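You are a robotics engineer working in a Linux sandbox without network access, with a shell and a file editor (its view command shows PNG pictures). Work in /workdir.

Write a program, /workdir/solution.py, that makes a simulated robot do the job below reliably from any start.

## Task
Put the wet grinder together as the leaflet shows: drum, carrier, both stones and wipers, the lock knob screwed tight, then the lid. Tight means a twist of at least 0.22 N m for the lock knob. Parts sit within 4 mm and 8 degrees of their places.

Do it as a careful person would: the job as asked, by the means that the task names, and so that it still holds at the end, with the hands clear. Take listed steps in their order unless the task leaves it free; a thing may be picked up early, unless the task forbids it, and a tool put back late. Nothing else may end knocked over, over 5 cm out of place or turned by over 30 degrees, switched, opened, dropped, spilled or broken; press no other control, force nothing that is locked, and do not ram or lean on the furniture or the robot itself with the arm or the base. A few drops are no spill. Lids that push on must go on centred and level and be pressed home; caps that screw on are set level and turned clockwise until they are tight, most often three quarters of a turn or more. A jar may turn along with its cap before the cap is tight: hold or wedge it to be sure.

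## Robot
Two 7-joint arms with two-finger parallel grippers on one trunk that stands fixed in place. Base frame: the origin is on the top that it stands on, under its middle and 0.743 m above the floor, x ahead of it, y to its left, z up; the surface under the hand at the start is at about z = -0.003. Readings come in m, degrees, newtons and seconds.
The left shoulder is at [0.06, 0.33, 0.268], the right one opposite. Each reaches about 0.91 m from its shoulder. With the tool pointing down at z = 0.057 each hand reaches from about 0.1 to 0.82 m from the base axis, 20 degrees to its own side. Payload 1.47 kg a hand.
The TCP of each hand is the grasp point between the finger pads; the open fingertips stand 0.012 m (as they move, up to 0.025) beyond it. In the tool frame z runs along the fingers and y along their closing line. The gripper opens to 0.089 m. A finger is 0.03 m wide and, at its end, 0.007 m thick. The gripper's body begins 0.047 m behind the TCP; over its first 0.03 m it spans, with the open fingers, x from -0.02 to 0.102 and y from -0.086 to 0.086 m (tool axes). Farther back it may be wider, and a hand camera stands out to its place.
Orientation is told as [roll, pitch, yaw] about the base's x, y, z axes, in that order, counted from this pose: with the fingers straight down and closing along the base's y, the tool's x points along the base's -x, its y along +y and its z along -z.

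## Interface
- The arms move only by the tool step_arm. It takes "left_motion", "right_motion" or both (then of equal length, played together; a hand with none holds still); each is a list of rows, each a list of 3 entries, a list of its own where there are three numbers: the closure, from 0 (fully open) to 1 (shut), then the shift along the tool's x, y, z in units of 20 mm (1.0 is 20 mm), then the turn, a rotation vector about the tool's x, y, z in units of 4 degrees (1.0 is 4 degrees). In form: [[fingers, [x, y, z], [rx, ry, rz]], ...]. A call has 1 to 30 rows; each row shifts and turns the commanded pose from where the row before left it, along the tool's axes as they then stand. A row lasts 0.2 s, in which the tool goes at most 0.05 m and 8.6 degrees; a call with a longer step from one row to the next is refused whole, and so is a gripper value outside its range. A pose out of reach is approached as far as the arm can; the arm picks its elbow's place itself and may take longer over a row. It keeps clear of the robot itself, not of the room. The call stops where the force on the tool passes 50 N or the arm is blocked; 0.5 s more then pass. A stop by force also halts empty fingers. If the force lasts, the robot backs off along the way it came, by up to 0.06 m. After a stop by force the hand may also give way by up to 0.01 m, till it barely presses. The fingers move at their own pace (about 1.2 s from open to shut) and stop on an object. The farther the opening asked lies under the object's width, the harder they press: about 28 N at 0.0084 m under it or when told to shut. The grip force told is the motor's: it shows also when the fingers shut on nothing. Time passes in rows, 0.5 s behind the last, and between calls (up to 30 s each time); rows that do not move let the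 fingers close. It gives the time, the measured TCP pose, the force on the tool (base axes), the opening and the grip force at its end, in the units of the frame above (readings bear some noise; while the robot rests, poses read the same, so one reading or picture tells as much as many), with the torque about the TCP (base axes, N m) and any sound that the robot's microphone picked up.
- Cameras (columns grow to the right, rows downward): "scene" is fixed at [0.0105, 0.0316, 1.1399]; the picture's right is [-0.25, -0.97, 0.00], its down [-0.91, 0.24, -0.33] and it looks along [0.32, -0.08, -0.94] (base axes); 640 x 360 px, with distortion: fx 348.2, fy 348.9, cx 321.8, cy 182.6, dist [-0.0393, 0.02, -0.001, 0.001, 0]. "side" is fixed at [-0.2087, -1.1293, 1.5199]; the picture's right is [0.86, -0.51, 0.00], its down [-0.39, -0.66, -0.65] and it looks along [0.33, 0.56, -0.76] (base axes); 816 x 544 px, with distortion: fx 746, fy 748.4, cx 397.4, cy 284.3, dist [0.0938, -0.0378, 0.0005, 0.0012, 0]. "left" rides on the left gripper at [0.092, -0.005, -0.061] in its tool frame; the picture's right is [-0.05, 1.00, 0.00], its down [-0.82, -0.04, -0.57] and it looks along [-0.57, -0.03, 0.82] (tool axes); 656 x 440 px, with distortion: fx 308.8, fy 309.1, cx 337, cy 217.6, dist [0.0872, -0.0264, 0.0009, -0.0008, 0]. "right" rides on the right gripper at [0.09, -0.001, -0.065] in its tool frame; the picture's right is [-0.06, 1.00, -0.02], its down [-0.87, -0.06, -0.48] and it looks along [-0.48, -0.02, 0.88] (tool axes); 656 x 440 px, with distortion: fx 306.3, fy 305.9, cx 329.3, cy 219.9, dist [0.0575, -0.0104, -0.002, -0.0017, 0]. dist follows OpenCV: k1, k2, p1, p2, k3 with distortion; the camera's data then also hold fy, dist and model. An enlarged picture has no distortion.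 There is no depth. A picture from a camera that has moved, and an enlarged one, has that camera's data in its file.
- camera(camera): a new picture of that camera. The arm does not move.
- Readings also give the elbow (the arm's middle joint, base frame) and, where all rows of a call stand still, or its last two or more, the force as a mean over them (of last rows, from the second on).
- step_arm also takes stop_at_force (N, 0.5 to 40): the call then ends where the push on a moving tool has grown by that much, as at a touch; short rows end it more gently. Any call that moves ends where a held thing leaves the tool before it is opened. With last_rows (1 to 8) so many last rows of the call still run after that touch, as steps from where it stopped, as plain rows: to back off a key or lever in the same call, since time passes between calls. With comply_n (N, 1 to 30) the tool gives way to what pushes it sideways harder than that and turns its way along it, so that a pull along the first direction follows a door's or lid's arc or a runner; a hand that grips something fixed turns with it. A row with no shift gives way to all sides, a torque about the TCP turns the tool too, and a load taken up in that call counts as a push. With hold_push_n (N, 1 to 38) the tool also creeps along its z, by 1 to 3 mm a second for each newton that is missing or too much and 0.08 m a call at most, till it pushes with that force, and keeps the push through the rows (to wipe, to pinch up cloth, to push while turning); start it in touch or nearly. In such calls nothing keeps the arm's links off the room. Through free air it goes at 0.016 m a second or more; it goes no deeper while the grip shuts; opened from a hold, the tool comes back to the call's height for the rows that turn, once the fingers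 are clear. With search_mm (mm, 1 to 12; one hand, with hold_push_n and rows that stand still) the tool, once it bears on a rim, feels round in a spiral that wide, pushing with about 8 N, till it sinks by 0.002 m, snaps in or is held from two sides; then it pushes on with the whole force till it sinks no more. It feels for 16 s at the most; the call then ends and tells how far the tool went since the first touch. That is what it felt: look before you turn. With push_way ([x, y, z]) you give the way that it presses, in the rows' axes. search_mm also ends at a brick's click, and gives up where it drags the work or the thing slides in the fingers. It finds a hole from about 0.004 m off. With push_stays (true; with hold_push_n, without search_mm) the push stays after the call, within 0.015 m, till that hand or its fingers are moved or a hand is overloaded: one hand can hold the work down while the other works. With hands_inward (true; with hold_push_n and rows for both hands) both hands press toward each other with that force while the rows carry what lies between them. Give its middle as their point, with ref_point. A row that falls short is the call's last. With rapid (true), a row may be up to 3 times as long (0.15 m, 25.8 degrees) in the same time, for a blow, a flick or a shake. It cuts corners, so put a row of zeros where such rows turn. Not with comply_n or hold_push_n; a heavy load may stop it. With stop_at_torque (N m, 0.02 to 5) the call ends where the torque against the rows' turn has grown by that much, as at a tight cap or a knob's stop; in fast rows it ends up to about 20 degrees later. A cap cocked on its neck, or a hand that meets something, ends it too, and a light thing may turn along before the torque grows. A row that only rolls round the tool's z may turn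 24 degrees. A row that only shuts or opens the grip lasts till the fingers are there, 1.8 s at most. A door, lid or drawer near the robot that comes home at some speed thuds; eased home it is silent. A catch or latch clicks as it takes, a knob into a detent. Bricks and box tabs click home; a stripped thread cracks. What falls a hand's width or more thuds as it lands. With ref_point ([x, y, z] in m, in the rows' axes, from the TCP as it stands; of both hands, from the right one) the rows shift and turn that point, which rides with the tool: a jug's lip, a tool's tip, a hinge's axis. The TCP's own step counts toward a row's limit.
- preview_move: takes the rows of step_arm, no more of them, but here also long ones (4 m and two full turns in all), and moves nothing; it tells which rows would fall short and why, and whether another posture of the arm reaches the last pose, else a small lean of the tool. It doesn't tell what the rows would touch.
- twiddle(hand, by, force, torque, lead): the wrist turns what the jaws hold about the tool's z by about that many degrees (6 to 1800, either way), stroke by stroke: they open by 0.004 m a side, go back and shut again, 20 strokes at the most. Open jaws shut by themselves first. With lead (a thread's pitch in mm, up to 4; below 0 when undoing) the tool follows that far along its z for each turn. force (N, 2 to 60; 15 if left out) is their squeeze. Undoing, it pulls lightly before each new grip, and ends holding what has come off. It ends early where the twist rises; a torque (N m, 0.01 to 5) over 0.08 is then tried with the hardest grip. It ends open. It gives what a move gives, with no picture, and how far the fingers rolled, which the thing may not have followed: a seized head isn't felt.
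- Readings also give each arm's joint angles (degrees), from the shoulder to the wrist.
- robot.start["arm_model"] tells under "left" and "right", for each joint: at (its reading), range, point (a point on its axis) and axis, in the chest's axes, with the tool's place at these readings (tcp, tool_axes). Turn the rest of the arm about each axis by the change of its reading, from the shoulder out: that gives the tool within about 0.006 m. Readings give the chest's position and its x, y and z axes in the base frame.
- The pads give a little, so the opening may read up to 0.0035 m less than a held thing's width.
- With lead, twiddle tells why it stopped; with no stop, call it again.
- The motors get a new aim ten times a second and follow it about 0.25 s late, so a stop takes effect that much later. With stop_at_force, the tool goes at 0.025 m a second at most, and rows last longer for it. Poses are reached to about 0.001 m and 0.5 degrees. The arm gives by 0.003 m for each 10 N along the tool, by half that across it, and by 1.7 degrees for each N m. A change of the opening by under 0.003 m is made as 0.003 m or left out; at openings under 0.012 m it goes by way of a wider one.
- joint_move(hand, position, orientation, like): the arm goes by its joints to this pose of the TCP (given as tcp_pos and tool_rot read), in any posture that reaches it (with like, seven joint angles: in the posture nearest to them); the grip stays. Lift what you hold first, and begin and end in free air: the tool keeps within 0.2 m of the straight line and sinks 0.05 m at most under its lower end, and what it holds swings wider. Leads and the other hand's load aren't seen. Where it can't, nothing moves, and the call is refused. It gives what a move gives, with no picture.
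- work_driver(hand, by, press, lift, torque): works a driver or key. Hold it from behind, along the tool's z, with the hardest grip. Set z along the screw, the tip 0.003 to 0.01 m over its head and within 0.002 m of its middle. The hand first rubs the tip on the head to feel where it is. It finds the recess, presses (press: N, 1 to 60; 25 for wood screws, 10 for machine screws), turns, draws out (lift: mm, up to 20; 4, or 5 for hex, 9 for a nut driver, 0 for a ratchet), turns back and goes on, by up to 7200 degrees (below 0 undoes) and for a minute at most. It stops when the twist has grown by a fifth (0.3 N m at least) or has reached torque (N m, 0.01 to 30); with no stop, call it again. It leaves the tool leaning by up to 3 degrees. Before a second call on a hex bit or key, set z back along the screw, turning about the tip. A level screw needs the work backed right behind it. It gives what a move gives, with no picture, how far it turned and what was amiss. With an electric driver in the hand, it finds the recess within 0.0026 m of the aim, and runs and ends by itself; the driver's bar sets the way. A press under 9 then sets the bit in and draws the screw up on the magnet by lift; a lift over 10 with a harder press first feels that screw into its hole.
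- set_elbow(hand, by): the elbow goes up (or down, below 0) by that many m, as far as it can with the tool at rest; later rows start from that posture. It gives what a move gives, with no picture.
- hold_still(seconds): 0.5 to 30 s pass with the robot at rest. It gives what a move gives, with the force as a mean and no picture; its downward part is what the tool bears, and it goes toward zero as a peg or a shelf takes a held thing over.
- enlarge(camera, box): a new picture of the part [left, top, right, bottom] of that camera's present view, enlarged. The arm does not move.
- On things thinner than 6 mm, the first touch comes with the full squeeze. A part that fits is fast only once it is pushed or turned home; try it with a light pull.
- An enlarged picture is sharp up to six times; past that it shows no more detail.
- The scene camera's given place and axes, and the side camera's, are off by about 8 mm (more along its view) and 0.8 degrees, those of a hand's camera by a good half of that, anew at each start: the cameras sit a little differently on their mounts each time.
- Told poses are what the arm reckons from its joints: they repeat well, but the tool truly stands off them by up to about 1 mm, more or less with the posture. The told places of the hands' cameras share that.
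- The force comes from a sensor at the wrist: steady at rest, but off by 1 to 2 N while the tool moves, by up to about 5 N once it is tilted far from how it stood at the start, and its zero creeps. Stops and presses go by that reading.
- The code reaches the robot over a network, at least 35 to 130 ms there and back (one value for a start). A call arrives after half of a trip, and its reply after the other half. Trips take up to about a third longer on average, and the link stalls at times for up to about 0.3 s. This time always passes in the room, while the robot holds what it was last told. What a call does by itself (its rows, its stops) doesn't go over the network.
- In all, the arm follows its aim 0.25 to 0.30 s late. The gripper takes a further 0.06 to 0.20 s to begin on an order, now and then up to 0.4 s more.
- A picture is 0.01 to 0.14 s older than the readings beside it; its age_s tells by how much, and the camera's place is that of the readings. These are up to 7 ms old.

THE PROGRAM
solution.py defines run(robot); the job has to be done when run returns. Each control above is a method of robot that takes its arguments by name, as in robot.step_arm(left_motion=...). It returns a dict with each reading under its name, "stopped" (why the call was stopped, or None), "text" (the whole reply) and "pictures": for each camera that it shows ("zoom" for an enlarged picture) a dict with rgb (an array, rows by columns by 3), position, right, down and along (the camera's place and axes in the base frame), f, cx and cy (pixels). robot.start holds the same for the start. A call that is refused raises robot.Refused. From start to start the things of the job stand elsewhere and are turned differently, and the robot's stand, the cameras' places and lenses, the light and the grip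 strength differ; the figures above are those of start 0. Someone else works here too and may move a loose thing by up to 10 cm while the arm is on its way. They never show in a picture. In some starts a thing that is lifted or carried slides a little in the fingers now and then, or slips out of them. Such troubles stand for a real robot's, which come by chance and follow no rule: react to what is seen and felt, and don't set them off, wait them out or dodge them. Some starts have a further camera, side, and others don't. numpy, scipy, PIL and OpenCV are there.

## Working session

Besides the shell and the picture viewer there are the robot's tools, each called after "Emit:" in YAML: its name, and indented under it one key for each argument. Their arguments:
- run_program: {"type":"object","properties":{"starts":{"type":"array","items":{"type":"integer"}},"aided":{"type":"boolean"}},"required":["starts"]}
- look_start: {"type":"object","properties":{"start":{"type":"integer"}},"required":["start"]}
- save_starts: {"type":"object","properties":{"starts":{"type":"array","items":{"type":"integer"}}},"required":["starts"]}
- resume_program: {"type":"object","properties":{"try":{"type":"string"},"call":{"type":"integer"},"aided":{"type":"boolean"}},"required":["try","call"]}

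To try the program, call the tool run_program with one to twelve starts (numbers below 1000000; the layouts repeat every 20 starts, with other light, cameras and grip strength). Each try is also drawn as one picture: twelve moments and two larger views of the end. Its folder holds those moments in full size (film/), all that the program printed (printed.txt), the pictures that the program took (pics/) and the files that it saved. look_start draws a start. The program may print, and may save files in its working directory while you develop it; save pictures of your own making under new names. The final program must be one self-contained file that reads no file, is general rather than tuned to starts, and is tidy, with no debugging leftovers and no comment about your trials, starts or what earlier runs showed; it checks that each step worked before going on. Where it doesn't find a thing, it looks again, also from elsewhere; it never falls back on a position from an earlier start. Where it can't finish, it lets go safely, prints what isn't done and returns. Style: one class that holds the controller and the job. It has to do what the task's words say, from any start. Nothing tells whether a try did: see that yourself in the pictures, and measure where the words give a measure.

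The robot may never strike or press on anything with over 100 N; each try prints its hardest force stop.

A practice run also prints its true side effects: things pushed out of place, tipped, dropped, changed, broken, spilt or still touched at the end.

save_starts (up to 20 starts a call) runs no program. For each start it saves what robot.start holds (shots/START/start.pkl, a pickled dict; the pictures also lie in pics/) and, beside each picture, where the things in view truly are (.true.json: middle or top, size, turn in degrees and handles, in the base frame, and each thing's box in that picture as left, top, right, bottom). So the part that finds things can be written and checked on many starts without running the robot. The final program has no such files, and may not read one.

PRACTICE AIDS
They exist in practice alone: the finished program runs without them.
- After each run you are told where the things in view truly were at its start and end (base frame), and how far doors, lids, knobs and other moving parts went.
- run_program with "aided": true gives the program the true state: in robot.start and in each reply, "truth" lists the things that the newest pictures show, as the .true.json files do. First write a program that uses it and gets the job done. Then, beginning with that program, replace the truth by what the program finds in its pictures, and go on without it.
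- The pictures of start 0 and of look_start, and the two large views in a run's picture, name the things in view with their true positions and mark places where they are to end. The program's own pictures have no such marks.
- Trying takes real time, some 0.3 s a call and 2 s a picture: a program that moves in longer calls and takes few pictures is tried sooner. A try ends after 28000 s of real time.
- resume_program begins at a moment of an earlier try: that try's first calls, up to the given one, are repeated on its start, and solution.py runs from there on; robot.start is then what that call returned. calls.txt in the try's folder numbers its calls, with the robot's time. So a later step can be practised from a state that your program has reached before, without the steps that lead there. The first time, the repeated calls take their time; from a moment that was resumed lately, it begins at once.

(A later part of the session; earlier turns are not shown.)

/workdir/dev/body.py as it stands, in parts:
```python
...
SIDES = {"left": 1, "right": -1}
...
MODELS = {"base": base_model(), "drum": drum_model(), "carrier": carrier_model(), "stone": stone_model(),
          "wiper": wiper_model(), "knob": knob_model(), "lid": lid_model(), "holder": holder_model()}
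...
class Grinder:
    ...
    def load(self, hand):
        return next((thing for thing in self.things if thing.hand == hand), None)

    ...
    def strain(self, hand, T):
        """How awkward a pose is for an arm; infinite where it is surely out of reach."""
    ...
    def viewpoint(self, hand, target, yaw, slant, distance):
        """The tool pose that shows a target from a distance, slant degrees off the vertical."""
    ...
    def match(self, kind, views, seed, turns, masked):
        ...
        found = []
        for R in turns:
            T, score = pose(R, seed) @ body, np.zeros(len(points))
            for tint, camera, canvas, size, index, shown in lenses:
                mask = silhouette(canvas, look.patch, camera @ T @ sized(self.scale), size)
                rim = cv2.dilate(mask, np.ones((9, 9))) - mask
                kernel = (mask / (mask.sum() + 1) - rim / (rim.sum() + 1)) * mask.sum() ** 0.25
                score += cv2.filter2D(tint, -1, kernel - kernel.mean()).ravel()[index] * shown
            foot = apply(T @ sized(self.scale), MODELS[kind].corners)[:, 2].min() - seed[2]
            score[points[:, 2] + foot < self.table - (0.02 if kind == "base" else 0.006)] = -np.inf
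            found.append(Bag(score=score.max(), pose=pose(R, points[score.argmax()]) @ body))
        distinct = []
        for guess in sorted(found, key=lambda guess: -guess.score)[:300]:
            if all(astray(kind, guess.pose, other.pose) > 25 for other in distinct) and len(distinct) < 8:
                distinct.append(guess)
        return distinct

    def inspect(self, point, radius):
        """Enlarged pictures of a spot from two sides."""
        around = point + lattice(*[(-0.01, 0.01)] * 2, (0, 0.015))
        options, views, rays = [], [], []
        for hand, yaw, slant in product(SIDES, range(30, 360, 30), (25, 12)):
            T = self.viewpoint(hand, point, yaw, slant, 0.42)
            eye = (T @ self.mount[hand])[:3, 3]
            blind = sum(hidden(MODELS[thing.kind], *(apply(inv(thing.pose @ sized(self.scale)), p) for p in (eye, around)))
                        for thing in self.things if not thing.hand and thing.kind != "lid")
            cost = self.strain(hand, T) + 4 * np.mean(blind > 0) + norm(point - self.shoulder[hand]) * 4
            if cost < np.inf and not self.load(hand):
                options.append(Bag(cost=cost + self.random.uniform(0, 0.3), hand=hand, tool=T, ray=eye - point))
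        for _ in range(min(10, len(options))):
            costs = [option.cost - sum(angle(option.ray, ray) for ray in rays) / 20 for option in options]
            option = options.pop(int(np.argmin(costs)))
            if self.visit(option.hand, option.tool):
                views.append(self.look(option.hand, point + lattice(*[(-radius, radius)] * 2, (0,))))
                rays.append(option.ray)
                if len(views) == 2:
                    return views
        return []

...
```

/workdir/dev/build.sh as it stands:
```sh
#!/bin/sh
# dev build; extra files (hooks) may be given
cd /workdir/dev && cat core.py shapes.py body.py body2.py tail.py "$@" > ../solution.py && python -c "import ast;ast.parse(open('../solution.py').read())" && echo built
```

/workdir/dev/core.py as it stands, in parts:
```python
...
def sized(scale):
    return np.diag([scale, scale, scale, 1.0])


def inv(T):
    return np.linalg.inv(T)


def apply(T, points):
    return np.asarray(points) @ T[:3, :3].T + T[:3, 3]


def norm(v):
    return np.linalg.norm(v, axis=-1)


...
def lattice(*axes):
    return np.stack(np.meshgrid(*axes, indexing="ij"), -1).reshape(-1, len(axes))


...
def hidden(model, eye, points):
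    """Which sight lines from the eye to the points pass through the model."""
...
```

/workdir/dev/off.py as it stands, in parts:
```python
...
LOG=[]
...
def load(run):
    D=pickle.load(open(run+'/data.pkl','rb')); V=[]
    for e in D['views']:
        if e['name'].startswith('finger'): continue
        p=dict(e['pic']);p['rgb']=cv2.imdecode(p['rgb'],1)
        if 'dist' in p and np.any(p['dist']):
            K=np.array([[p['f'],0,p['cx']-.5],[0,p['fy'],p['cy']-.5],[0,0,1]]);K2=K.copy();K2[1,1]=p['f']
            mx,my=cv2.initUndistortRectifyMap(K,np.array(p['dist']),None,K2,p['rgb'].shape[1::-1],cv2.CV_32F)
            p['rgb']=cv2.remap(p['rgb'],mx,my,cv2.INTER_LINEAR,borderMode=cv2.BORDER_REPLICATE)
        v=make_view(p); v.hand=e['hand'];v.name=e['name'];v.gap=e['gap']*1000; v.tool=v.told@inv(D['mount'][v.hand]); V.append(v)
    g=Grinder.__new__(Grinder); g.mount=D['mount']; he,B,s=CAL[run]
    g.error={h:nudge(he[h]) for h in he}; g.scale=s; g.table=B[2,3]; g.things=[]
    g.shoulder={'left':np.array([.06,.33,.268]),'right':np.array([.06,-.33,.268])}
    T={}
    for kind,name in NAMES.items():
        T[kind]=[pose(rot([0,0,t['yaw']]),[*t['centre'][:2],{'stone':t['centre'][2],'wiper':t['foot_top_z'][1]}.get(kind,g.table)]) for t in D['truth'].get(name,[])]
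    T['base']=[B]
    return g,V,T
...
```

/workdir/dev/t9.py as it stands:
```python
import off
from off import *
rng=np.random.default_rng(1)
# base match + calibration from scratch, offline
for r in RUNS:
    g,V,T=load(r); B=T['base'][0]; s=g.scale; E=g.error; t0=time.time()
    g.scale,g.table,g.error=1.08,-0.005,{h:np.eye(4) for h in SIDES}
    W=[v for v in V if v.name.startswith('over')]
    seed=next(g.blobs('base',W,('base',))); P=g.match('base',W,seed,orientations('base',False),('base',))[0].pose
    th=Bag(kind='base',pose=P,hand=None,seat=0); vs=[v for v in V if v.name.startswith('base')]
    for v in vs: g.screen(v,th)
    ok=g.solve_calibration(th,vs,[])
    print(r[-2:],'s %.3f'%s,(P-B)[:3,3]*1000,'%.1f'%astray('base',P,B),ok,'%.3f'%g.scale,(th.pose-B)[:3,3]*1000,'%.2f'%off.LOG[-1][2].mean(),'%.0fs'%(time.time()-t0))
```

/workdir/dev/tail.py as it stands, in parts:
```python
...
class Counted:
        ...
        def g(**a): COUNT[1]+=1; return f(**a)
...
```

```bash
cd /workdir/dev && python - <<'E'
s=open('body.py').read()
a=s.index("        around = point + lattice(")
b=s.index("            if cost < np.inf and not self.load(hand):")
s=s[:a]+'''        around = point + lattice(*[(-0.012, 0.012)] * 2, (0, 0.02))
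        others = [(MODELS[thing.kind], inv(thing.pose @ sized(self.scale)))
                  for thing in self.things if not thing.hand and thing.kind not in ("lid", "holder")]
        options, views, rays = [], [], []
        for hand, yaw, slant in product(SIDES, range(30, 360, 30), (25, 12)):
            T = self.viewpoint(hand, point, yaw, slant, 0.42)
            eye = (T @ self.mount[hand])[:3, 3]
            ends = np.vstack([around, around + 0.2 * (around - eye)])
            crossed = np.any([hidden(model, apply(M, eye), apply(M, ends)) for model, M in others], 0)
            cost = self.strain(hand, T) + 5 * crossed.mean() + 4 * norm(point - self.shoulder[hand])
'''+s[b:]
open('body.py','w').write(s)
s=open('off.py').read()
s=s.replace("        if e['name'].startswith('finger'): continue\n","")
open('off.py','w').write(s)
s=open('t9.py').read()
s=s.replace("vs,[])","vs,[v for v in V if v.name.startswith('finger')])").replace("'%.2f'%off.LOG[-1][2].mean()","'%.2f'%off.LOG[-1][2][:10].min(),np.r_[[(g.error[h]-E[h])[:3,3]*1000 for h in SIDES]].ravel()")
open('t9.py','w').write(s)
E
python t9.py
```

```text
40 s 0.998 [-12.88   1.68  -1.81] 0.3 True 0.998 [-0.03 -0.07  0.45] 0.88 [ 0.02  0.04 -0.03  0.03  0.05 -0.06] 3s
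41 s 1.094 [ 5.53  5.81 -1.09] 1.0 True 1.094 [ 0.03 -0.    0.08] 0.91 [-0.01  0.06 -0.03  0.02  0.08 -0.03] 4s
43 s 1.079 [  7.4    8.78 -17.88] 7.1 True 1.079 [ 0.01 -0.05 -0.13] 0.87 [-0.05  0.06  0.03 -0.07  0.14 -0.09] 4s
44 s 1.113 [-8.83  3.57 34.89] 2.4 True 1.112 [-0.02  0.01  0.32] 0.87 [ 0.03  0.03  0.01  0.03  0.05 -0.05] 3s
45 s 1.036 [ -1.03  -9.53 -15.11] 0.1 True 1.036 [-0.02  0.    0.05] 0.87 [-0.04  0.07 -0.02 -0.01  0.08 -0.03] 4s
46 s 1.016 [-2.49  2.02 -8.01] 0.9 True 1.016 [ 0.   -0.02  0.11] 0.90 [ 0.04  0.08 -0.04  0.05  0.08 -0.  ] 3s
49 s 1.128 [ 3.73 -1.82  4.58] 0.2 True 1.128 [ 0.01 -0.01 -0.09] 0.86 [-0.05  0.09 -0.08 -0.02  0.09 -0.03] 3s
51 s 1.080 [  4.81   0.54 -22.13] 0.0 True 1.079 [-0.   -0.01  0.34] 0.91 [-0.01  0.06  0.01 -0.    0.03 -0.01] 3s
52 s 1.157 [20.54 -5.69 -8.11] 0.4 True 1.157 [-0.02  0.    0.21] 0.89 [ 0.01  0.06 -0.02  0.03  0.06 -0.03] 4s
59 s 1.003 [-12.68   2.39  -3.5 ] 1.4 True 1.003 [-0.01 -0.02  0.02] 0.91 [ 0.05  0.08 -0.04  0.05  0.07 -0.01] 4s
27 s 1.118 [ 11.42  -3.1  -13.22] 1.7 True 1.118 [-0.02 -0.    0.35] 0.89 [ 0.07  0.03 -0.    0.    0.04 -0.03] 4s
32 s 1.158 [12.62 -2.44  1.05] 0.5 True 1.158 [ 0.01 -0.01  0.21] 0.89 [ 0.01  0.04 -0.02  0.    0.06 -0.04] 4s
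```

```bash
cd /workdir/dev && python - <<'E'
s=open('body.py').read()
s=s.replace('''            foot = apply(T @ sized(self.scale), MODELS[kind].corners)[:, 2].min() - seed[2]
            score[points[:, 2] + foot < self.table - (0.02 if kind == "base" else 0.006)] = -np.inf
''','''            foot = points[:, 2] - seed[2] + apply(T @ sized(self.scale), MODELS[kind].corners)[:, 2].min() - self.table
            score[(foot < -0.006) | (foot > (0.006 if kind == "base" else 0.25))] = -np.inf
''')
open('body.py','w').write(s)
E
./build.sh
```

```text
built
```

Emit:
run_program:
  starts: [0,3,5,9]

```text
start 0: the program ran to its end; ended at 1400 s after 509 calls; force stops 0; side effects: none; picture: runs/012_start0/film.png
truly, at the start (base frame, m): wet grinder base middle [0.37, -0.07, 0.086], turned -80.0 degrees; grinder drum middle [0.46, 0.227, 0.05], turned -60.0 degrees; roller carrier middle [0.287, -0.352, 0.037], turned -77.0 degrees; roller stone middle [0.297, 0.224, 0.031], turned -173.0 degrees; roller stone middle [0.305, 0.142, 0.031], turned -168.0 degrees; batter wiper middle [0.283, 0.325, 0.05], turned 93.0 degrees; batter wiper middle [0.275, 0.287, 0.05], turned 102.0 degrees; grinder lid middle [0.531, -0.314, 0.02], turned -95.0 degrees; lock knob middle [0.345, -0.455, 0.008], turned -54.0 degrees; roller holder middle [0.286, 0.233, 0.015], turned -78.0 degrees
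truly, at the end (base frame, m): wet grinder base middle [0.37, -0.07, 0.086], turned -80.0 degrees; grinder drum middle [0.314, -0.081, 0.122], turned -53.0 degrees; roller carrier middle [0.314, -0.08, 0.123], turned -80.0 degrees; roller stone middle [0.321, -0.122, 0.103], turned 100.0 degrees; roller stone middle [0.308, -0.039, 0.103], turned 100.0 degrees; batter wiper middle [0.372, -0.071, 0.125], turned 101.0 degrees; batter wiper middle [0.257, -0.09, 0.125], turned 100.0 degrees; grinder lid middle [0.531, -0.314, 0.02], turned -95.0 degrees; lock knob middle [0.314, -0.08, 0.174], turned 145.0 degrees
Trying again: the carrier is not in its place
Giving up: not found: carrier
Not fitted: carrier, lid

start 3: the program ran to its end; ended at 1096 s after 465 calls; force stops 0; side effects: none; picture: runs/012_start3/film.png
truly, at the start (base frame, m): wet grinder base middle [0.42, 0.089, 0.091], turned -98.0 degrees; grinder drum middle [0.532, 0.357, 0.052], turned -111.0 degrees; roller carrier middle [0.204, -0.152, 0.038], turned -84.0 degrees; roller stone middle [0.341, 0.409, 0.032], turned 169.0 degrees; roller stone middle [0.324, 0.323, 0.032], turned 169.0 degrees; batter wiper middle [0.349, 0.514, 0.052], turned 88.0 degrees; batter wiper middle [0.355, 0.479, 0.052], turned 79.0 degrees; grinder lid middle [0.444, -0.285, 0.02], turned -103.0 degrees; lock knob middle [0.219, -0.295, 0.007], turned -102.0 degrees; roller holder middle [0.343, 0.421, 0.015], turned -101.0 degrees; wet grinder leaflet middle [0.668, -0.283, 0.132], turned -99.0 degrees
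truly, at the end (base frame, m): wet grinder base middle [0.42, 0.089, 0.091], turned -98.0 degrees; grinder drum middle [0.36, 0.098, 0.13], turned 119.0 degrees; roller stone middle [0.353, 0.049, 0.11], turned 83.0 degrees; roller stone middle [0.366, 0.145, 0.11], turned -97.0 degrees; batter wiper middle [0.422, 0.09, 0.134], turned 83.0 degrees; batter wiper middle [0.296, 0.106, 0.134], turned 83.0 degrees; grinder lid middle [0.361, 0.1, 0.205], turned -79.0 degrees; lock knob middle [0.359, 0.098, 0.186], turned -34.0 degrees; roller holder middle [0.343, 0.42, 0.015], turned -101.0 degrees
Trying again: the stone slipped out of the fingers
Trying again: the left hand did not arrive: stopped in row 3 (left hand): the held thing left the tool; the commanded pose is now the measured one
Trying again: the stone cannot be fitted as it is held
The grinder is assembled.

start 5: the program ran to its end; ended at 864 s after 371 calls; force stops 0; side effects: none; picture: runs/012_start5/film.png
truly, at the start (base frame, m): wet grinder base middle [0.442, 0.048, 0.088], turned -65.0 degrees; grinder drum middle [0.387, 0.36, 0.05], turned -61.0 degrees; roller carrier middle [0.322, -0.233, 0.037], turned -65.0 degrees; roller stone middle [0.204, 0.249, 0.031], turned -168.0 degrees; roller stone middle [0.229, 0.167, 0.031], turned -172.0 degrees; batter wiper middle [0.18, 0.365, 0.05], turned 102.0 degrees; batter wiper middle [0.185, 0.333, 0.05], turned 89.0 degrees; grinder lid middle [0.522, -0.202, 0.019], turned -86.0 degrees; lock knob middle [0.411, -0.334, 0.007], turned -72.0 degrees; roller holder middle [0.202, 0.26, 0.015], turned -78.0 degrees; wet grinder leaflet middle [0.794, -0.287, 0.126], turned -78.0 degrees
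truly, at the end (base frame, m): wet grinder base middle [0.441, 0.047, 0.088], turned -65.0 degrees; grinder drum middle [0.388, 0.022, 0.125], turned -133.0 degrees; roller carrier middle [0.387, 0.022, 0.126], turned -62.0 degrees; roller stone middle [0.366, 0.062, 0.106], turned 117.0 degrees; roller stone middle [0.408, -0.017, 0.106], turned 117.0 degrees; batter wiper middle [0.441, 0.05, 0.129], turned -62.0 degrees; batter wiper middle [0.333, -0.006, 0.129], turned -62.0 degrees; grinder lid middle [0.389, 0.02, 0.198], turned -79.0 degrees; lock knob middle [0.388, 0.022, 0.179], turned -163.0 degrees
The grinder is assembled.

start 9: the program ran to its end; ended at 1032 s after 433 calls; force stops 0; side effects: none; picture: runs/012_start9/film.png
truly, at the start (base frame, m): wet grinder base middle [0.363, 0.052, 0.092], turned -115.0 degrees; grinder drum middle [0.55, 0.273, 0.051], turned -93.0 degrees; roller carrier middle [0.223, -0.172, 0.037], turned -104.0 degrees; roller stone middle [0.317, 0.364, 0.03], turned -174.0 degrees; roller stone middle [0.327, 0.273, 0.03], turned -174.0 degrees; batter wiper middle [0.289, 0.507, 0.051], turned 99.0 degrees; batter wiper middle [0.289, 0.459, 0.051], turned 94.0 degrees; grinder lid middle [0.402, -0.285, 0.017], turned -105.0 degrees; lock knob middle [0.207, -0.327, 0.004], turned -73.0 degrees; roller holder middle [0.315, 0.377, 0.012], turned -84.0 degrees
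truly, at the end (base frame, m): wet grinder base middle [0.363, 0.052, 0.092], turned -115.0 degrees; grinder drum middle [0.305, 0.08, 0.133], turned 156.0 degrees; roller carrier middle [0.304, 0.079, 0.134], turned 65.0 degrees; roller stone middle [0.285, 0.035, 0.111], turned 65.0 degrees; roller stone middle [0.326, 0.126, 0.111], turned 65.0 degrees; batter wiper middle [0.364, 0.052, 0.136], turned 65.0 degrees; batter wiper middle [0.245, 0.106, 0.136], turned 65.0 degrees; grinder lid middle [0.306, 0.08, 0.211], turned -41.0 degrees; lock knob middle [0.305, 0.079, 0.192], turned 46.0 degrees; roller holder middle [0.315, 0.376, 0.012], turned -84.0 degrees
Trying again: the knob cannot be fitted as it is held
The grinder is assembled.
```

```bash
cd /workdir && grep -v -e '] blob' -e '] guess' runs/012_start0/log.txt | cut -c1-210
```

```text
[59] calibrated [ -1.5    0.49 -12.38   0.49  -0.02   0.32  -3.99   2.91  -6.15   0.05   0.24   0.01   2.56   8.79   5.99   0.43  -7.34] [0.96 0.92 0.89 0.96 0.97 0.96 0.91 0.93 0.97 0.91 0.98 0.93 0.98 0.98 0.
[66] v000 found drum share 0.83 [459.69 227.34  -3.54   0.11   1.95]
[73] v001 found lid share 0.97 [ 529.98 -315.4    -4.63    0.2     0.56]
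[79] v002 found carrier share 0.82 [ 286.9  -353.72   -3.8     0.17  103.23]
[86] v003 found knob share 0.87 [ 344.51 -456.06   -3.13    1.14    6.87]
[94] v004 found stone share 0.87 [305.07 142.94  30.04   0.09  11.38]
[100] v005 found stone share 0.86 [296.3  224.27  30.97   1.19   6.31]
[107] v006 found wiper share 0.85 [283.23 325.06  90.48   0.22  93.44]
[115] v007 found wiper share 0.79 [274.67 287.73  90.34   0.22 101.85]
[115] v008 found holder share 0.68 [ 0.  0.  0. -0.  0.  0.]
[115] == install drum try 1 cpu 12
[117] plan drum left puts 0.1659 22.115 38.115 [  0.41 -14.38   0.08 136.34   0.    -0.  ]
[120] v009 measure drum share 0.82 [-0.06 -0.25  0.7  -0.01  0.06 -0.02]
[127] grip 22.0 22.115 27.8 [0.9, 0.0, 0.3]
[128] v010 hold drum share 0.88 [-0.07  0.35 -0.03  0.   -0.    0.02]
[129] lifted 22.0 [0.4, -0.2, -8.7] None
[132] v011 hold drum share 0.82 [ 0.14 -0.46  0.03  0.12  0.39  0.39]
[138] lowered drum 0.0 stopped in row 20 (left hand): the force on the tool changed by as much as  [-0.44  0.27 23.25] [0.7, 1.1, -8.6] [0.04, 0.05, 0.01]
[140] v012 hold drum share 0.81 [-0.32  0.1   0.09  0.18 -0.32  0.32]
[146] lowered drum 0.0 stopped in row 30 (left hand): the force on the tool changed by as much as  [-0.65 -0.16  1.77] [0.6, -0.3, -8.6] [0.05, 0.08, 0.01]
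[151] v013 measure drum share 0.80 [-0.   -0.19  1.75  0.   -0.02 -1.13]
[151] == install carrier try 1 cpu 14
[155] plan carrier right puts 0.1613 24.0163 40.0163 [  0.23  -5.94   0.09 199.16  -0.    -0.  ]
[158] v014 measure carrier share 0.90 [-0.93  0.47  0.57 -0.15  0.19  0.06]
[165] grip 24.0 24.0163 27.7 [-0.4, -0.1, 0.4]
[166] v015 hold carrier share 0.91 [-0.04  0.07  0.13  0.02  0.04 -0.  ]
[167] lifted 24.0 [-0.2, -0.2, -1.1] None
[170] v016 hold carrier share 0.86 [-0.05  0.   -0.16  0.   -0.06 -0.06]
[176] lowered carrier 0.0 stopped in row 13 (right hand): the force on the tool changed by as much as [-0.56  0.13 23.44] [-0.7, 0.2, -0.8] [-0.05, -0.06, -0.01]
[178] v017 hold carrier share 0.87 [-0.18 -0.08  0.21  0.03 -0.02  0.02]
[184] lowered carrier 0.0 stopped in row 25 (right hand): the force on the tool changed by as much as [-0.51  0.71  0.03] [-0.5, -0.3, 0.5] [0.0, -0.03, 0.0]
[189] v018 measure carrier share 0.71 [-0.34 -0.59  0.07 -0.17  0.13  0.09]
[189] == install stone try 1 cpu 15
[192] plan stone left puts 1.4071 46.2314 62.2314 [  0.31 -37.32   0.05 228.7   -0.     0.  ]
[195] v019 measure stone share 0.95 [-0.39 -0.32  0.32  0.01 -0.04  0.35]
[202] grip 46.4 46.2314 27.3 [0.7, -0.4, 0.2]
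[203] v020 hold stone share 0.95 [ 0.03  0.08 -0.4   0.03  0.56 -0.02]
[204] lifted 46.4 [0.5, -0.6, -2.4] None
[205] set down stone 0.7 0.3934 [  0.41 -14.39   0.04 194.39   0.     0.  ]
[232] v021 found stone share 0.80 [460.15 228.4   17.97   0.1   -0.16]
[232] == install stone try 2 cpu 22
[234] plan stone left puts 1.5063 46.2314 62.2314 [  0.41 -14.23   0.04 194.07   0.    -0.  ]
[238] v022 measure stone share 0.98 [ 0.16 -0.34  0.67 -0.01 -0.06 -0.17]
[245] grip 46.4 46.2314 27.8 [-0.3, -0.5, 1.0]
[246] v023 hold stone share 0.92 [-0.36  0.23  0.06  0.03  0.34 -0.25]
[247] lifted 46.4 [0.9, -0.4, -2.5] None
[250] v024 hold stone share 0.91 [ 0.35  0.04  0.04  0.03  0.28 -0.09]
[251] v025 measure carrier share 0.79 [ 0.76  1.54  0.83  0.06 -0.07 -0.06]
[257] lowered stone 0.012 None [-0.5  -0.79 10.18] [0.7, -0.6, -2.4] [0.09, 0.1, 0.0]
[261] felt stopped in row 13 (left hand): the force on the tool changed by as much as  0.7107
[265] v026 measure stone share 0.97 [ 1.52 -2.12  0.19  0.01 -0.02  0.48]
[265] == install stone try 1 cpu 25
[267] plan stone left puts 2.0928 46.2314 62.2314 [  0.26 -24.71   0.05 211.02   8.57   5.15]
[270] v027 measure stone share 0.97 [-0.03 -0.17  0.17 -0.01  0.04  0.49]
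[277] grip 46.4 46.2314 27.0 [0.6, -0.1, 0.2]
[278] v028 hold stone share 0.95 [-0.06  0.72 -0.09  0.02  0.24 -0.16]
[279] lifted 46.4 [0.7, -0.1, -2.3] None
[282] v029 hold stone share 0.90 [ 0.24  0.16 -0.15  0.02  0.28 -0.06]
[283] v030 measure carrier share 0.74 [ 1.07 -0.54 -0.13 -0.05 -0.46  0.43]
[289] lowered stone 0.013 None [-1.59  0.16 12.09] [0.6, -0.3, -2.2] [0.06, 0.07, 0.0]
[293] felt stopped in row 14 (left hand): the force on the tool changed by as much as  0.8891
[297] v031 measure stone share 0.87 [ 0.04  2.46  1.54 -0.14 -0.02 -0.04]
[297] == install wiper try 1 cpu 29
[299] plan wiper left puts 0.8928 12.9088 20.9088 [  0.22 -11.1    0.1  202.96  -0.     0.  ]
[302] v032 measure wiper share 1.00 [-0.74 -0.63  0.12 -0.17 -0.01 -0.38]
[309] grip 12.8 12.9088 28.1 [0.8, -0.3, -0.1]
[310] v033 hold wiper share 1.00 [ 0.13  0.04 -0.12 -0.1  -0.32  0.3 ]
[311] lifted 12.8 [0.8, -0.2, -0.5] None
[314] v034 hold wiper share 0.91 [-0.18 -0.09  0.15  0.3  -0.62  0.11]
[315] v035 measure carrier share 0.76 [ 0.21 -0.03  0.5   0.49 -0.01 -0.17]
[321] lowered wiper 0.0 None [ 1.13 -0.12 -3.44] [-2.6, -1.2, 0.6] [0.0, 0.19, -0.02]
[326] v036 measure wiper share 1.00 [ 0.63  1.37 -2.04  0.18 -0.31 -0.38]
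[326] == install wiper try 1 cpu 30
[328] plan wiper left puts 0.4142 12.9088 28.9088 [  0.22  -1.24   0.1  184.68   0.     0.  ]
[331] v037 measure wiper share 0.96 [-0.52 -0.55  0.16  0.01  0.04 -0.65]
[338] grip 12.8 12.9088 27.6 [0.9, -0.1, -0.1]
[339] v038 hold wiper share 0.95 [-0.1   0.14  0.04  0.26 -1.13  0.16]
[340] lifted 12.8 [0.9, 0.0, -0.5] None
[343] v039 hold wiper share 0.96 [ 0.44  0.32 -0.81 -0.24  0.1   0.3 ]
[344] v040 measure carrier share 0.73 [ 2.88  1.02  0.24  0.32 -1.16 -0.49]
[349] lowered wiper 0.0 stopped in row 26 (left hand): the force on the tool changed by as much as  [-0.68  0.2  56.15] [-1.7, -0.4, 0.7] [0.01, 0.39, -0.02]
[354] v041 measure wiper share 0.85 [ 1.85 -0.01  0.28  0.19 -0.03  0.39]
[354] == install knob try 1 cpu 31
[358] plan knob right puts 0.0009 30.0204 46.0204 [  0.31 -23.87   0.03 150.73   0.    -0.  ]
[361] v042 measure knob share 0.99 [-1.12  0.98  0.03 -0.01 -0.01 -0.63]
[368] grip 29.6 30.0204 27.5 [-0.4, 0.0, 0.6]
[369] v043 hold knob share 0.99 [ 0.27  0.49 -1.31  0.24  0.61  0.6 ]
[370] lifted 29.6 [-0.6, 0.2, 0.2] None
[373] v044 hold knob share 0.99 [-0.04  0.23 -0.34  0.11 -0.34  0.18]
[374] v045 measure base share 0.95 [-0.08 -0.24  0.    0.   -0.   -0.  ]
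[379] lowered knob 0.0 stopped in row 19 (right hand): the force on the tool changed by as much as [-0.23  0.04  9.06] [-0.2, -0.1, 0.8] [0.04, -0.02, -0.02]
[380] twiddle 1100.0 None 199.0
[381] twiddle 900.0 None 197.1
[382] twiddle 410.0 the twist at the wrist rose to the torque asked for 195.8
[387] v046 measure knob share 1.00 [-0.21 -0.09  1.54 -0.02 -0.   -1.  ]
[387] == install lid try 1 cpu 38
[395] v047 review drum share 0.87 [-1.08 -1.57 -1.18 -0.15  0.19  0.05]
[395] v048 review carrier share 0.39 [ 1.37 -1.57 -1.78 -0.25 -0.75 -0.7 ]
[395] MISHAP the carrier is not in its place
[419] v049 rejected carrier share 0.16 [ 746.34 -116.19   -3.71    1.22   61.53]
[428] v050 rejected carrier share 0.08 [520.72 744.98   1.09   1.83 135.78]
[458] v051 rejected carrier share 0.22 [-44.6    2.94   5.43   1.21  90.85]
[464] v052 rejected carrier share 0.26 [344.93 -57.12  51.72   3.7   13.27]
[473] v053 rejected carrier share 0.17 [ 13.1  -14.4  159.24  81.25 107.04]
[482] v054 rejected carrier share 0.22 [ 320.5  -160.47  160.03  126.31  -38.95]
[508] v055 rejected carrier share 0.12 [436.48 701.75  34.27  57.58   6.86]
[509] real 1317.7364 cpu 187.2215
```

```bash
cd /workdir; ls; ls dev; wc -l dev/*.py; cat dev/build.sh
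```

```text
dev
pics
runs
shots
solution.py
start0
body.py
body2.py
body_v1.py
build.sh
c1.py
cal.pkl
car.pkl
collect_tail.py
core.py
core_ij.py
core_v1.py
det.py
dv.py
dv_ij.py
g_car.py
g_fing.py
g_grip.py
g_left.py
g_left2.py
he_left.pkl
j1.py
j2.py
j3.py
j4.py
lay.py
left.pkl
lib0.py
m.png
m2.png
m3.png
mont.py
off.py
probe.py
scenes0.png
scenes1.png
shape.py
shapes.py
shapes_v1.py
showdata.py
t1.py
t2.py
t3.py
t4.py
t5.py
t6.py
t7.py
t8.py
t9.py
tab.py
tail.py
tail0.py
vis.py
   570 dev/body.py
   387 dev/body2.py
   487 dev/body_v1.py
    16 dev/c1.py
    91 dev/collect_tail.py
   317 dev/core.py
   254 dev/core_ij.py
   254 dev/core_v1.py
     2 dev/det.py
    69 dev/dv.py
    69 dev/dv_ij.py
    23 dev/g_car.py
    35 dev/g_fing.py
    14 dev/g_grip.py
    50 dev/g_left.py
    28 dev/g_left2.py
    31 dev/j1.py
    42 dev/j2.py
    24 dev/j3.py
    14 dev/j4.py
    15 dev/lay.py
    39 dev/lib0.py
    17 dev/mont.py
    39 dev/off.py
    26 dev/probe.py
    78 dev/shape.py
    99 dev/shapes.py
    90 dev/shapes_v1.py
    11 dev/showdata.py
    12 dev/t1.py
     6 dev/t2.py
     4 dev/t3.py
     8 dev/t4.py
    14 dev/t5.py
    17 dev/t6.py
    10 dev/t7.py
    17 dev/t8.py
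    13 dev/t9.py
    21 dev/tab.py
    51 dev/tail.py
    58 dev/tail0.py
   113 dev/vis.py
  3535 total
#!/bin/sh
# dev build; extra files (hooks) may be given
cd /workdir/dev && cat core.py shapes.py body.py body2.py tail.py "$@" > ../solution.py && python -c "import ast;ast.parse(open('../solution.py').read())" && echo built
```

```bash
cd /workdir; cat dev/core.py
```

```text
"""Assembles a table-top wet grinder: drum, carrier, stones, wipers, lock knob and lid.

Every part is found in the hand cameras by fitting the edges of its shape to the picture.
Shapes are given in mm at nominal size; the size of the actual set is measured on the base.
"""
from functools import cache
from itertools import combinations_with_replacement, islice, product
from types import SimpleNamespace as Bag

import cv2
import numpy as np
from scipy.spatial import ConvexHull
from scipy.spatial.transform import Rotation

# ---------------------------------------------------------------- poses

DOWN = np.diag([-1.0, 1.0, -1.0])
UP = np.array([0.0, 0.0, 1.0])


def rot(degrees):
    return Rotation.from_rotvec(degrees, degrees=True).as_matrix()


def rotvec(R):
    return Rotation.from_matrix(R[:3, :3]).as_rotvec(degrees=True)


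def pose(R=np.eye(3), p=(0, 0, 0)):
    T = np.eye(4)
    T[:3, :3], T[:3, 3] = R, p
    return T


def shift(x=0.0, y=0.0, z=0.0):
    return pose(p=(x, y, z))


def turn(x=0.0, y=0.0, z=0.0):
    return pose(rot([x, y, z]))


def nudge(step):
    """The pose for a shift in mm and a turn in degrees."""
    return pose(rot(step[3:6]), np.asarray(step[:3]) / 1000)


def sized(scale):
    return np.diag([scale, scale, scale, 1.0])


def inv(T):
    return np.linalg.inv(T)


def apply(T, points):
    return np.asarray(points) @ T[:3, :3].T + T[:3, 3]


def norm(v):
    return np.linalg.norm(v, axis=-1)


def heading(v):
    return np.degrees(np.arctan2(v[1], v[0]))


def angle(a, b):
    return np.degrees(np.arctan2(norm(np.cross(a, b)), a @ b))


def wrap(degrees, period=360.0):
    return (degrees + period / 2) % period - period / 2


def align(a, b):
    """The smallest rotation that takes direction a to direction b."""
    axis = np.cross(a, b)
    return rot(axis / max(norm(axis), 1e-12) * angle(a, b))


def between(A, B, share):
    D = inv(A) @ B
    return A @ pose(rot(rotvec(D) * share), D[:3, 3] * share)


def facing(yaw, lean=(0, 0, 0)):
    """The tool pointing down, turned by yaw and then leaned by a rotation vector."""
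    return rot(lean) @ rot([0, 0, yaw]) @ DOWN


def lattice(*axes):
    return np.stack(np.meshgrid(*axes, indexing="ij"), -1).reshape(-1, len(axes))


# ---------------------------------------------------------------- shapes

def box(x0, x1, y0, y1, z0, z1):
    return np.array([[x, y, z] for x in (x0, x1) for y in (y0, y1) for z in (z0, z1)], float)


def lathe(profile, sides=48):
    a = np.arange(sides) * 2 * np.pi / sides
    return np.vstack([np.c_[r * np.cos(a), r * np.sin(a), np.full(sides, z)] for r, z in profile])


def slab(half_x, half_y, radii, levels, steps=4):
    """A rectangle with round corners at each (inset, z) of levels."""
    a = (np.arange(4)[:, None] + np.linspace(0, 1, steps + 1)).ravel() * np.pi / 2
    radius = np.repeat(np.broadcast_to(radii, 4), steps + 1)[:, None]
    middles = np.repeat([[1, 1], [-1, 1], [-1, -1], [1, -1]], steps + 1, 0) * ([half_x, half_y] - radius)
    return np.vstack([np.c_[middles + (radius - inset) * np.c_[np.cos(a), np.sin(a)], np.full(len(a), z)]
                      for inset, z in levels])


def extrude(outline_yz, x0, x1):
    return np.array([[x, y, z] for x in (x0, x1) for y, z in outline_yz], float)


def paired(solids):
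    """The solids and their copies half a turn about z."""
    return [*solids, *(solid * [-1, -1, 1] for solid in solids)]


def make_model(solids, loops=(), bulk=(), step=2.0):
    """Edge samples and faces of convex solids.

    Loops are closed lines on faces that look up. Bulk takes room and hides things, but is not fitted.
    """
    parts = [*solids, *bulk]
    corners = np.vstack([*parts, *loops])
    planes, edges, first = [], [], 0
    for k, solid in enumerate(parts):
        hull = ConvexHull(solid)
        faces = hull.equations
        planes.append(np.unique(np.round(faces, 5), axis=0))
        for f, (triangle, neighbours) in enumerate(zip(hull.simplices + first, hull.neighbors)):
            for c, g in enumerate(neighbours):
                if g > f and faces[f, :3] @ faces[g, :3] < 0.9999:
                    edges.append((triangle[c - 1], triangle[c - 2], k, *faces[f, :3], *faces[g, :3]))
        first += len(solid)
    for loop in loops:
        edges += [(first + c, first + (c + 1) % len(loop), -1, *UP, *UP) for c in range(len(loop))]
        first += len(loop)
    edges = np.array(edges)
    i, j, owner = edges[:, :3].astype(int).T
    length = norm(corners[j] - corners[i])
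    count = np.maximum(1, np.round(length / np.where(owner < len(solids), step, 4))).astype(int)
    e = np.repeat(np.arange(len(edges)), count)
    t = np.concatenate([(np.arange(n) + 0.5) / n for n in count])[:, None]
    points = corners[i[e]] * (1 - t) + corners[j[e]] * t
    shown = owner[e] < len(solids)
    for k, faces in enumerate(planes):
        shown &= ((points @ faces[:, :3].T + faces[:, 3]).max(1) > 0.05) | (owner[e] == k) | (owner[e] < 0)
    e = e[shown]
    return Bag(points=points[shown] / 1000, along=(corners[j[e]] - corners[i[e]]) / length[e, None],
               n1=edges[e, 3:6], n2=edges[e, 6:9], drawn=owner[e] < 0,
               weight=np.minimum(1, length[e] / count[e] / step), cloud=points / 1000, corners=corners / 1000,
               solids=[s / 1000 for s in parts], planes=[faces * [1, 1, 1, 0.001] for faces in planes],
               bounds=np.array([[s.min(0), s.max(0)] for s in parts]) / 1000)


def clearance(model, points, limit=0.02):
    """About how near the points come to the model, up to a limit; below zero inside."""
    points = points[((points > model.bounds.min((0, 1)) - limit) & (points < model.bounds.max((0, 1)) + limit)).all(1)]
    for faces, (low, high) in zip(model.planes, model.bounds if len(points) else ()):
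        near = points[((points > low - limit) & (points < high + limit)).all(1)]
        if len(near):
            limit = min(limit, (near @ faces[:, :3].T + faces[:, 3]).max(1).min())
        if limit < 0:
            break
    return limit


def hidden(model, eye, points):
    """Which sight lines from the eye to the points pass through the model."""
    ray = points - eye
    end = 1 - 0.0004 / norm(ray)
    hit = np.zeros(len(points), bool)
    for faces in model.planes:
        rate = ray @ faces[:, :3].T
        t = -(faces[:, :3] @ eye + faces[:, 3] + 0.00005) / np.where(np.abs(rate) < 1e-12, 1e-12, rate)
        enter, leave = np.where(rate < 0, t, 0).max(1), np.where(rate >= 0, t, 1e9).min(1)
        hit |= (0 < enter) & (enter < leave) & (enter < end)
    return hit


# ---------------------------------------------------------------- pictures

def camera_pose(picture):
    U, _, Vt = np.linalg.svd(np.c_[picture["right"], picture["down"], picture["along"]])
    return pose(U @ Vt, picture["position"])


def make_view(picture):
    return Bag(rgb=picture["rgb"], told=camera_pose(picture), f=picture["f"],
               centre=np.array([picture["cx"], picture["cy"]]) - 0.5, screens=[],
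               image=cv2.GaussianBlur(np.sqrt(picture["rgb"].astype(np.float32) / 255), (0, 0), 0.8))


def project(view, points):
    """Pixels of points that are given in the camera's frame."""
    return points[..., :2] / np.maximum(points[..., 2:], 1e-3) * view.f + view.centre


def inside(view, pixels, margin=3):
    return ((pixels > margin) & (pixels < np.array(view.rgb.shape[1::-1]) - 1 - margin)).all(-1)


def sample(image, pixels):
    pixels = pixels.astype(np.float32)
    return cv2.remap(image, pixels[..., 0], pixels[..., 1], cv2.INTER_LINEAR, borderMode=cv2.BORDER_REPLICATE)


def shrunk(view, factor):
    """A view at a lower resolution."""
    rgb = cv2.resize(view.rgb, None, fx=factor, fy=factor, interpolation=cv2.INTER_AREA)
    return Bag(**{**vars(view), "rgb": rgb, "f": view.f * factor, "centre": (view.centre + 0.5) * factor - 0.5})


def blur(image, sigma):
    return cv2.GaussianBlur(image, (0, 0), sigma)


def tint_map(rgb, weights):
    """A weighted sum of red less green, green less blue, brightness and speckle."""
    red, green, blue = np.log(rgb.astype(np.float32) + 4).transpose(2, 0, 1)
    speckle = np.sqrt(np.abs(cv2.cornerMinEigenVal(green, 3)))
    return np.dstack([red - green, green - blue, green, speckle]) @ np.float32(weights)


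def silhouette(view, solids, M, size):
    """The pixels that convex solids (M: solids to camera) cover in a picture of a size."""
    mask = np.zeros(size, np.uint8)
    for solid in solids:
        points = apply(M, solid)
        if points[:, 2].min() > 0.01:
            cv2.fillConvexPoly(mask, cv2.convexHull(np.int32(project(view, points) * 8)), 255, cv2.LINE_AA, 3)
    return mask.astype(np.float32) / 255


def outline(view, model, M):
    """The edge samples of a model (M: model to camera) that a view shows, their pixels and pixel normals."""
    eye = inv(M)[:3, 3]
    front1, front2 = (((eye - model.points) * n).sum(1) > 0 for n in (model.n1, model.n2))
    k = np.flatnonzero((front1 != front2) | (front1 & model.drawn))
    k = k[inside(view, project(view, apply(M, model.points[k])))]
    k = k[~hidden(model, eye, model.points[k])]
    for screen, to_screen in view.screens:
        k = k[~hidden(screen, to_screen[:3, 3], apply(to_screen @ M, model.points[k]))]
    pixels = project(view, apply(M, model.points[k]))
    tangent = project(view, apply(M, model.points[k] + model.along[k] * 1e-4)) - pixels
    return k, pixels, tangent[:, ::-1] * [1, -1] / np.maximum(norm(tangent), 1e-9)[:, None]


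def edge_offsets(image, pixels, normals, reach, margin):
    """How far along each normal the likeliest edge lies, and how strong it is.

    An edge counts only as far as it stands out from the calmer of its margins, so speckle does not.
    """
    count = int(np.ceil(reach))
    steps = np.arange(-count, count + 1)
    line = pixels[:, None] + np.arange(-count - margin - 3, count + margin + 4)[:, None] * normals[:, None]
    profile = sum(sample(image, line + a * normals[:, None, ::-1] * [1, -1]) for a in range(-2, 3)) / 5
    slope = norm(profile[:, 2:] - profile[:, :-2]) / 2
    k = np.arange(len(steps)) + margin + 2
    before, here, after = slope[:, k - 1], slope[:, k], slope[:, k + 1]
    total = np.pad(slope.cumsum(1), ((0, 0), (1, 0)))
    unrest = np.minimum(total[:, k - 2] - total[:, k - 2 - margin], total[:, k + 3 + margin] - total[:, k + 3]) / margin
    strength = np.maximum(0, here - QK[0] * np.maximum(0, unrest - QK[1])) * ((here >= before) & (here > after) & (here > 0.004))
    best = np.arange(len(pixels)), (np.sqrt(strength) * np.exp(-1.1 * (steps / reach) ** 2)).argmax(1)
    bend = np.minimum(before[best] - 2 * here[best] + after[best], -1e-9)
    return steps[best[1]] + np.clip(0.5 * (before[best] - after[best]) / bend, -1, 1), strength[best]


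QK = [2.5, 0.003, 4]


def narrowing(widest, narrowest):
    """Reaches for the rounds of a fit."""
    return [*np.geomspace(widest, narrowest, 2 + int(3.2 * np.log(widest / narrowest))), narrowest]


def fit(sights, place, spread, reaches):
    """Fits models to the edges in views.

    sights lists (view, model); place(x) gives each one's model-to-camera matrix; spread is how far each
    entry of x is expected to stray from zero; reaches tells, round by round, how many mm away edges are
    sought. Returns x and, for each sight, the share of its outline that lies on an edge.
    """
    x, prior = np.zeros(len(spread)), np.diag(1 / np.asarray(spread, float) ** 2)
    shares = np.zeros(len(sights))
    for reach in reaches:
        Ms = np.array(place(x))
        dMs = np.array([np.array(place(x + 1e-3 * e)) - Ms for e in np.eye(len(x))]) * 1e3
        rows = [np.zeros((0, len(x) + 2))]
        for n, ((view, model), M) in enumerate(zip(sights, Ms)):
            k, pixels, normals = outline(view, model, M)
            if len(k) < 5:
                continue
            points = np.c_[model.points[k], np.ones(len(k))]
            seen = points @ M[:3].T
            per_mm = view.f / seen[:, 2].mean() / 1000
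            window = max(1.5, reach * per_mm)
            offset, strength = edge_offsets(view.image, pixels, normals, window, 3 + int(QK[2] * per_mm))
            lever = np.c_[normals, -(normals * seen[:, :2]).sum(1) / seen[:, 2]] * view.f / seen[:, 2:]
            jacobian = np.einsum("ka,jab,kb->kj", lever, dMs[:, n, :3], points, optimize=True)
            weight = 0.2 * np.minimum(1, strength / 0.02) * model.weight[k]
            rows.append(np.c_[jacobian * 3 / window, offset * 3 / window, weight])
            shares[n] = np.average((strength > 0.006) & (np.abs(offset) < 0.7 * window), weights=model.weight[k])
        rows = np.vstack(rows)
        A, b, step = rows[:, :-2], rows[:, -2], np.zeros(len(x))
        for harshness in (0.3, 0.3, 1, 1, 1):
            weighted = A.T * rows[:, -1] / (1 + harshness * (b - A @ step) ** 2)
            step = np.linalg.solve(weighted @ A + prior, weighted @ b - prior @ x)
        x = x + step
    return x, shares
```

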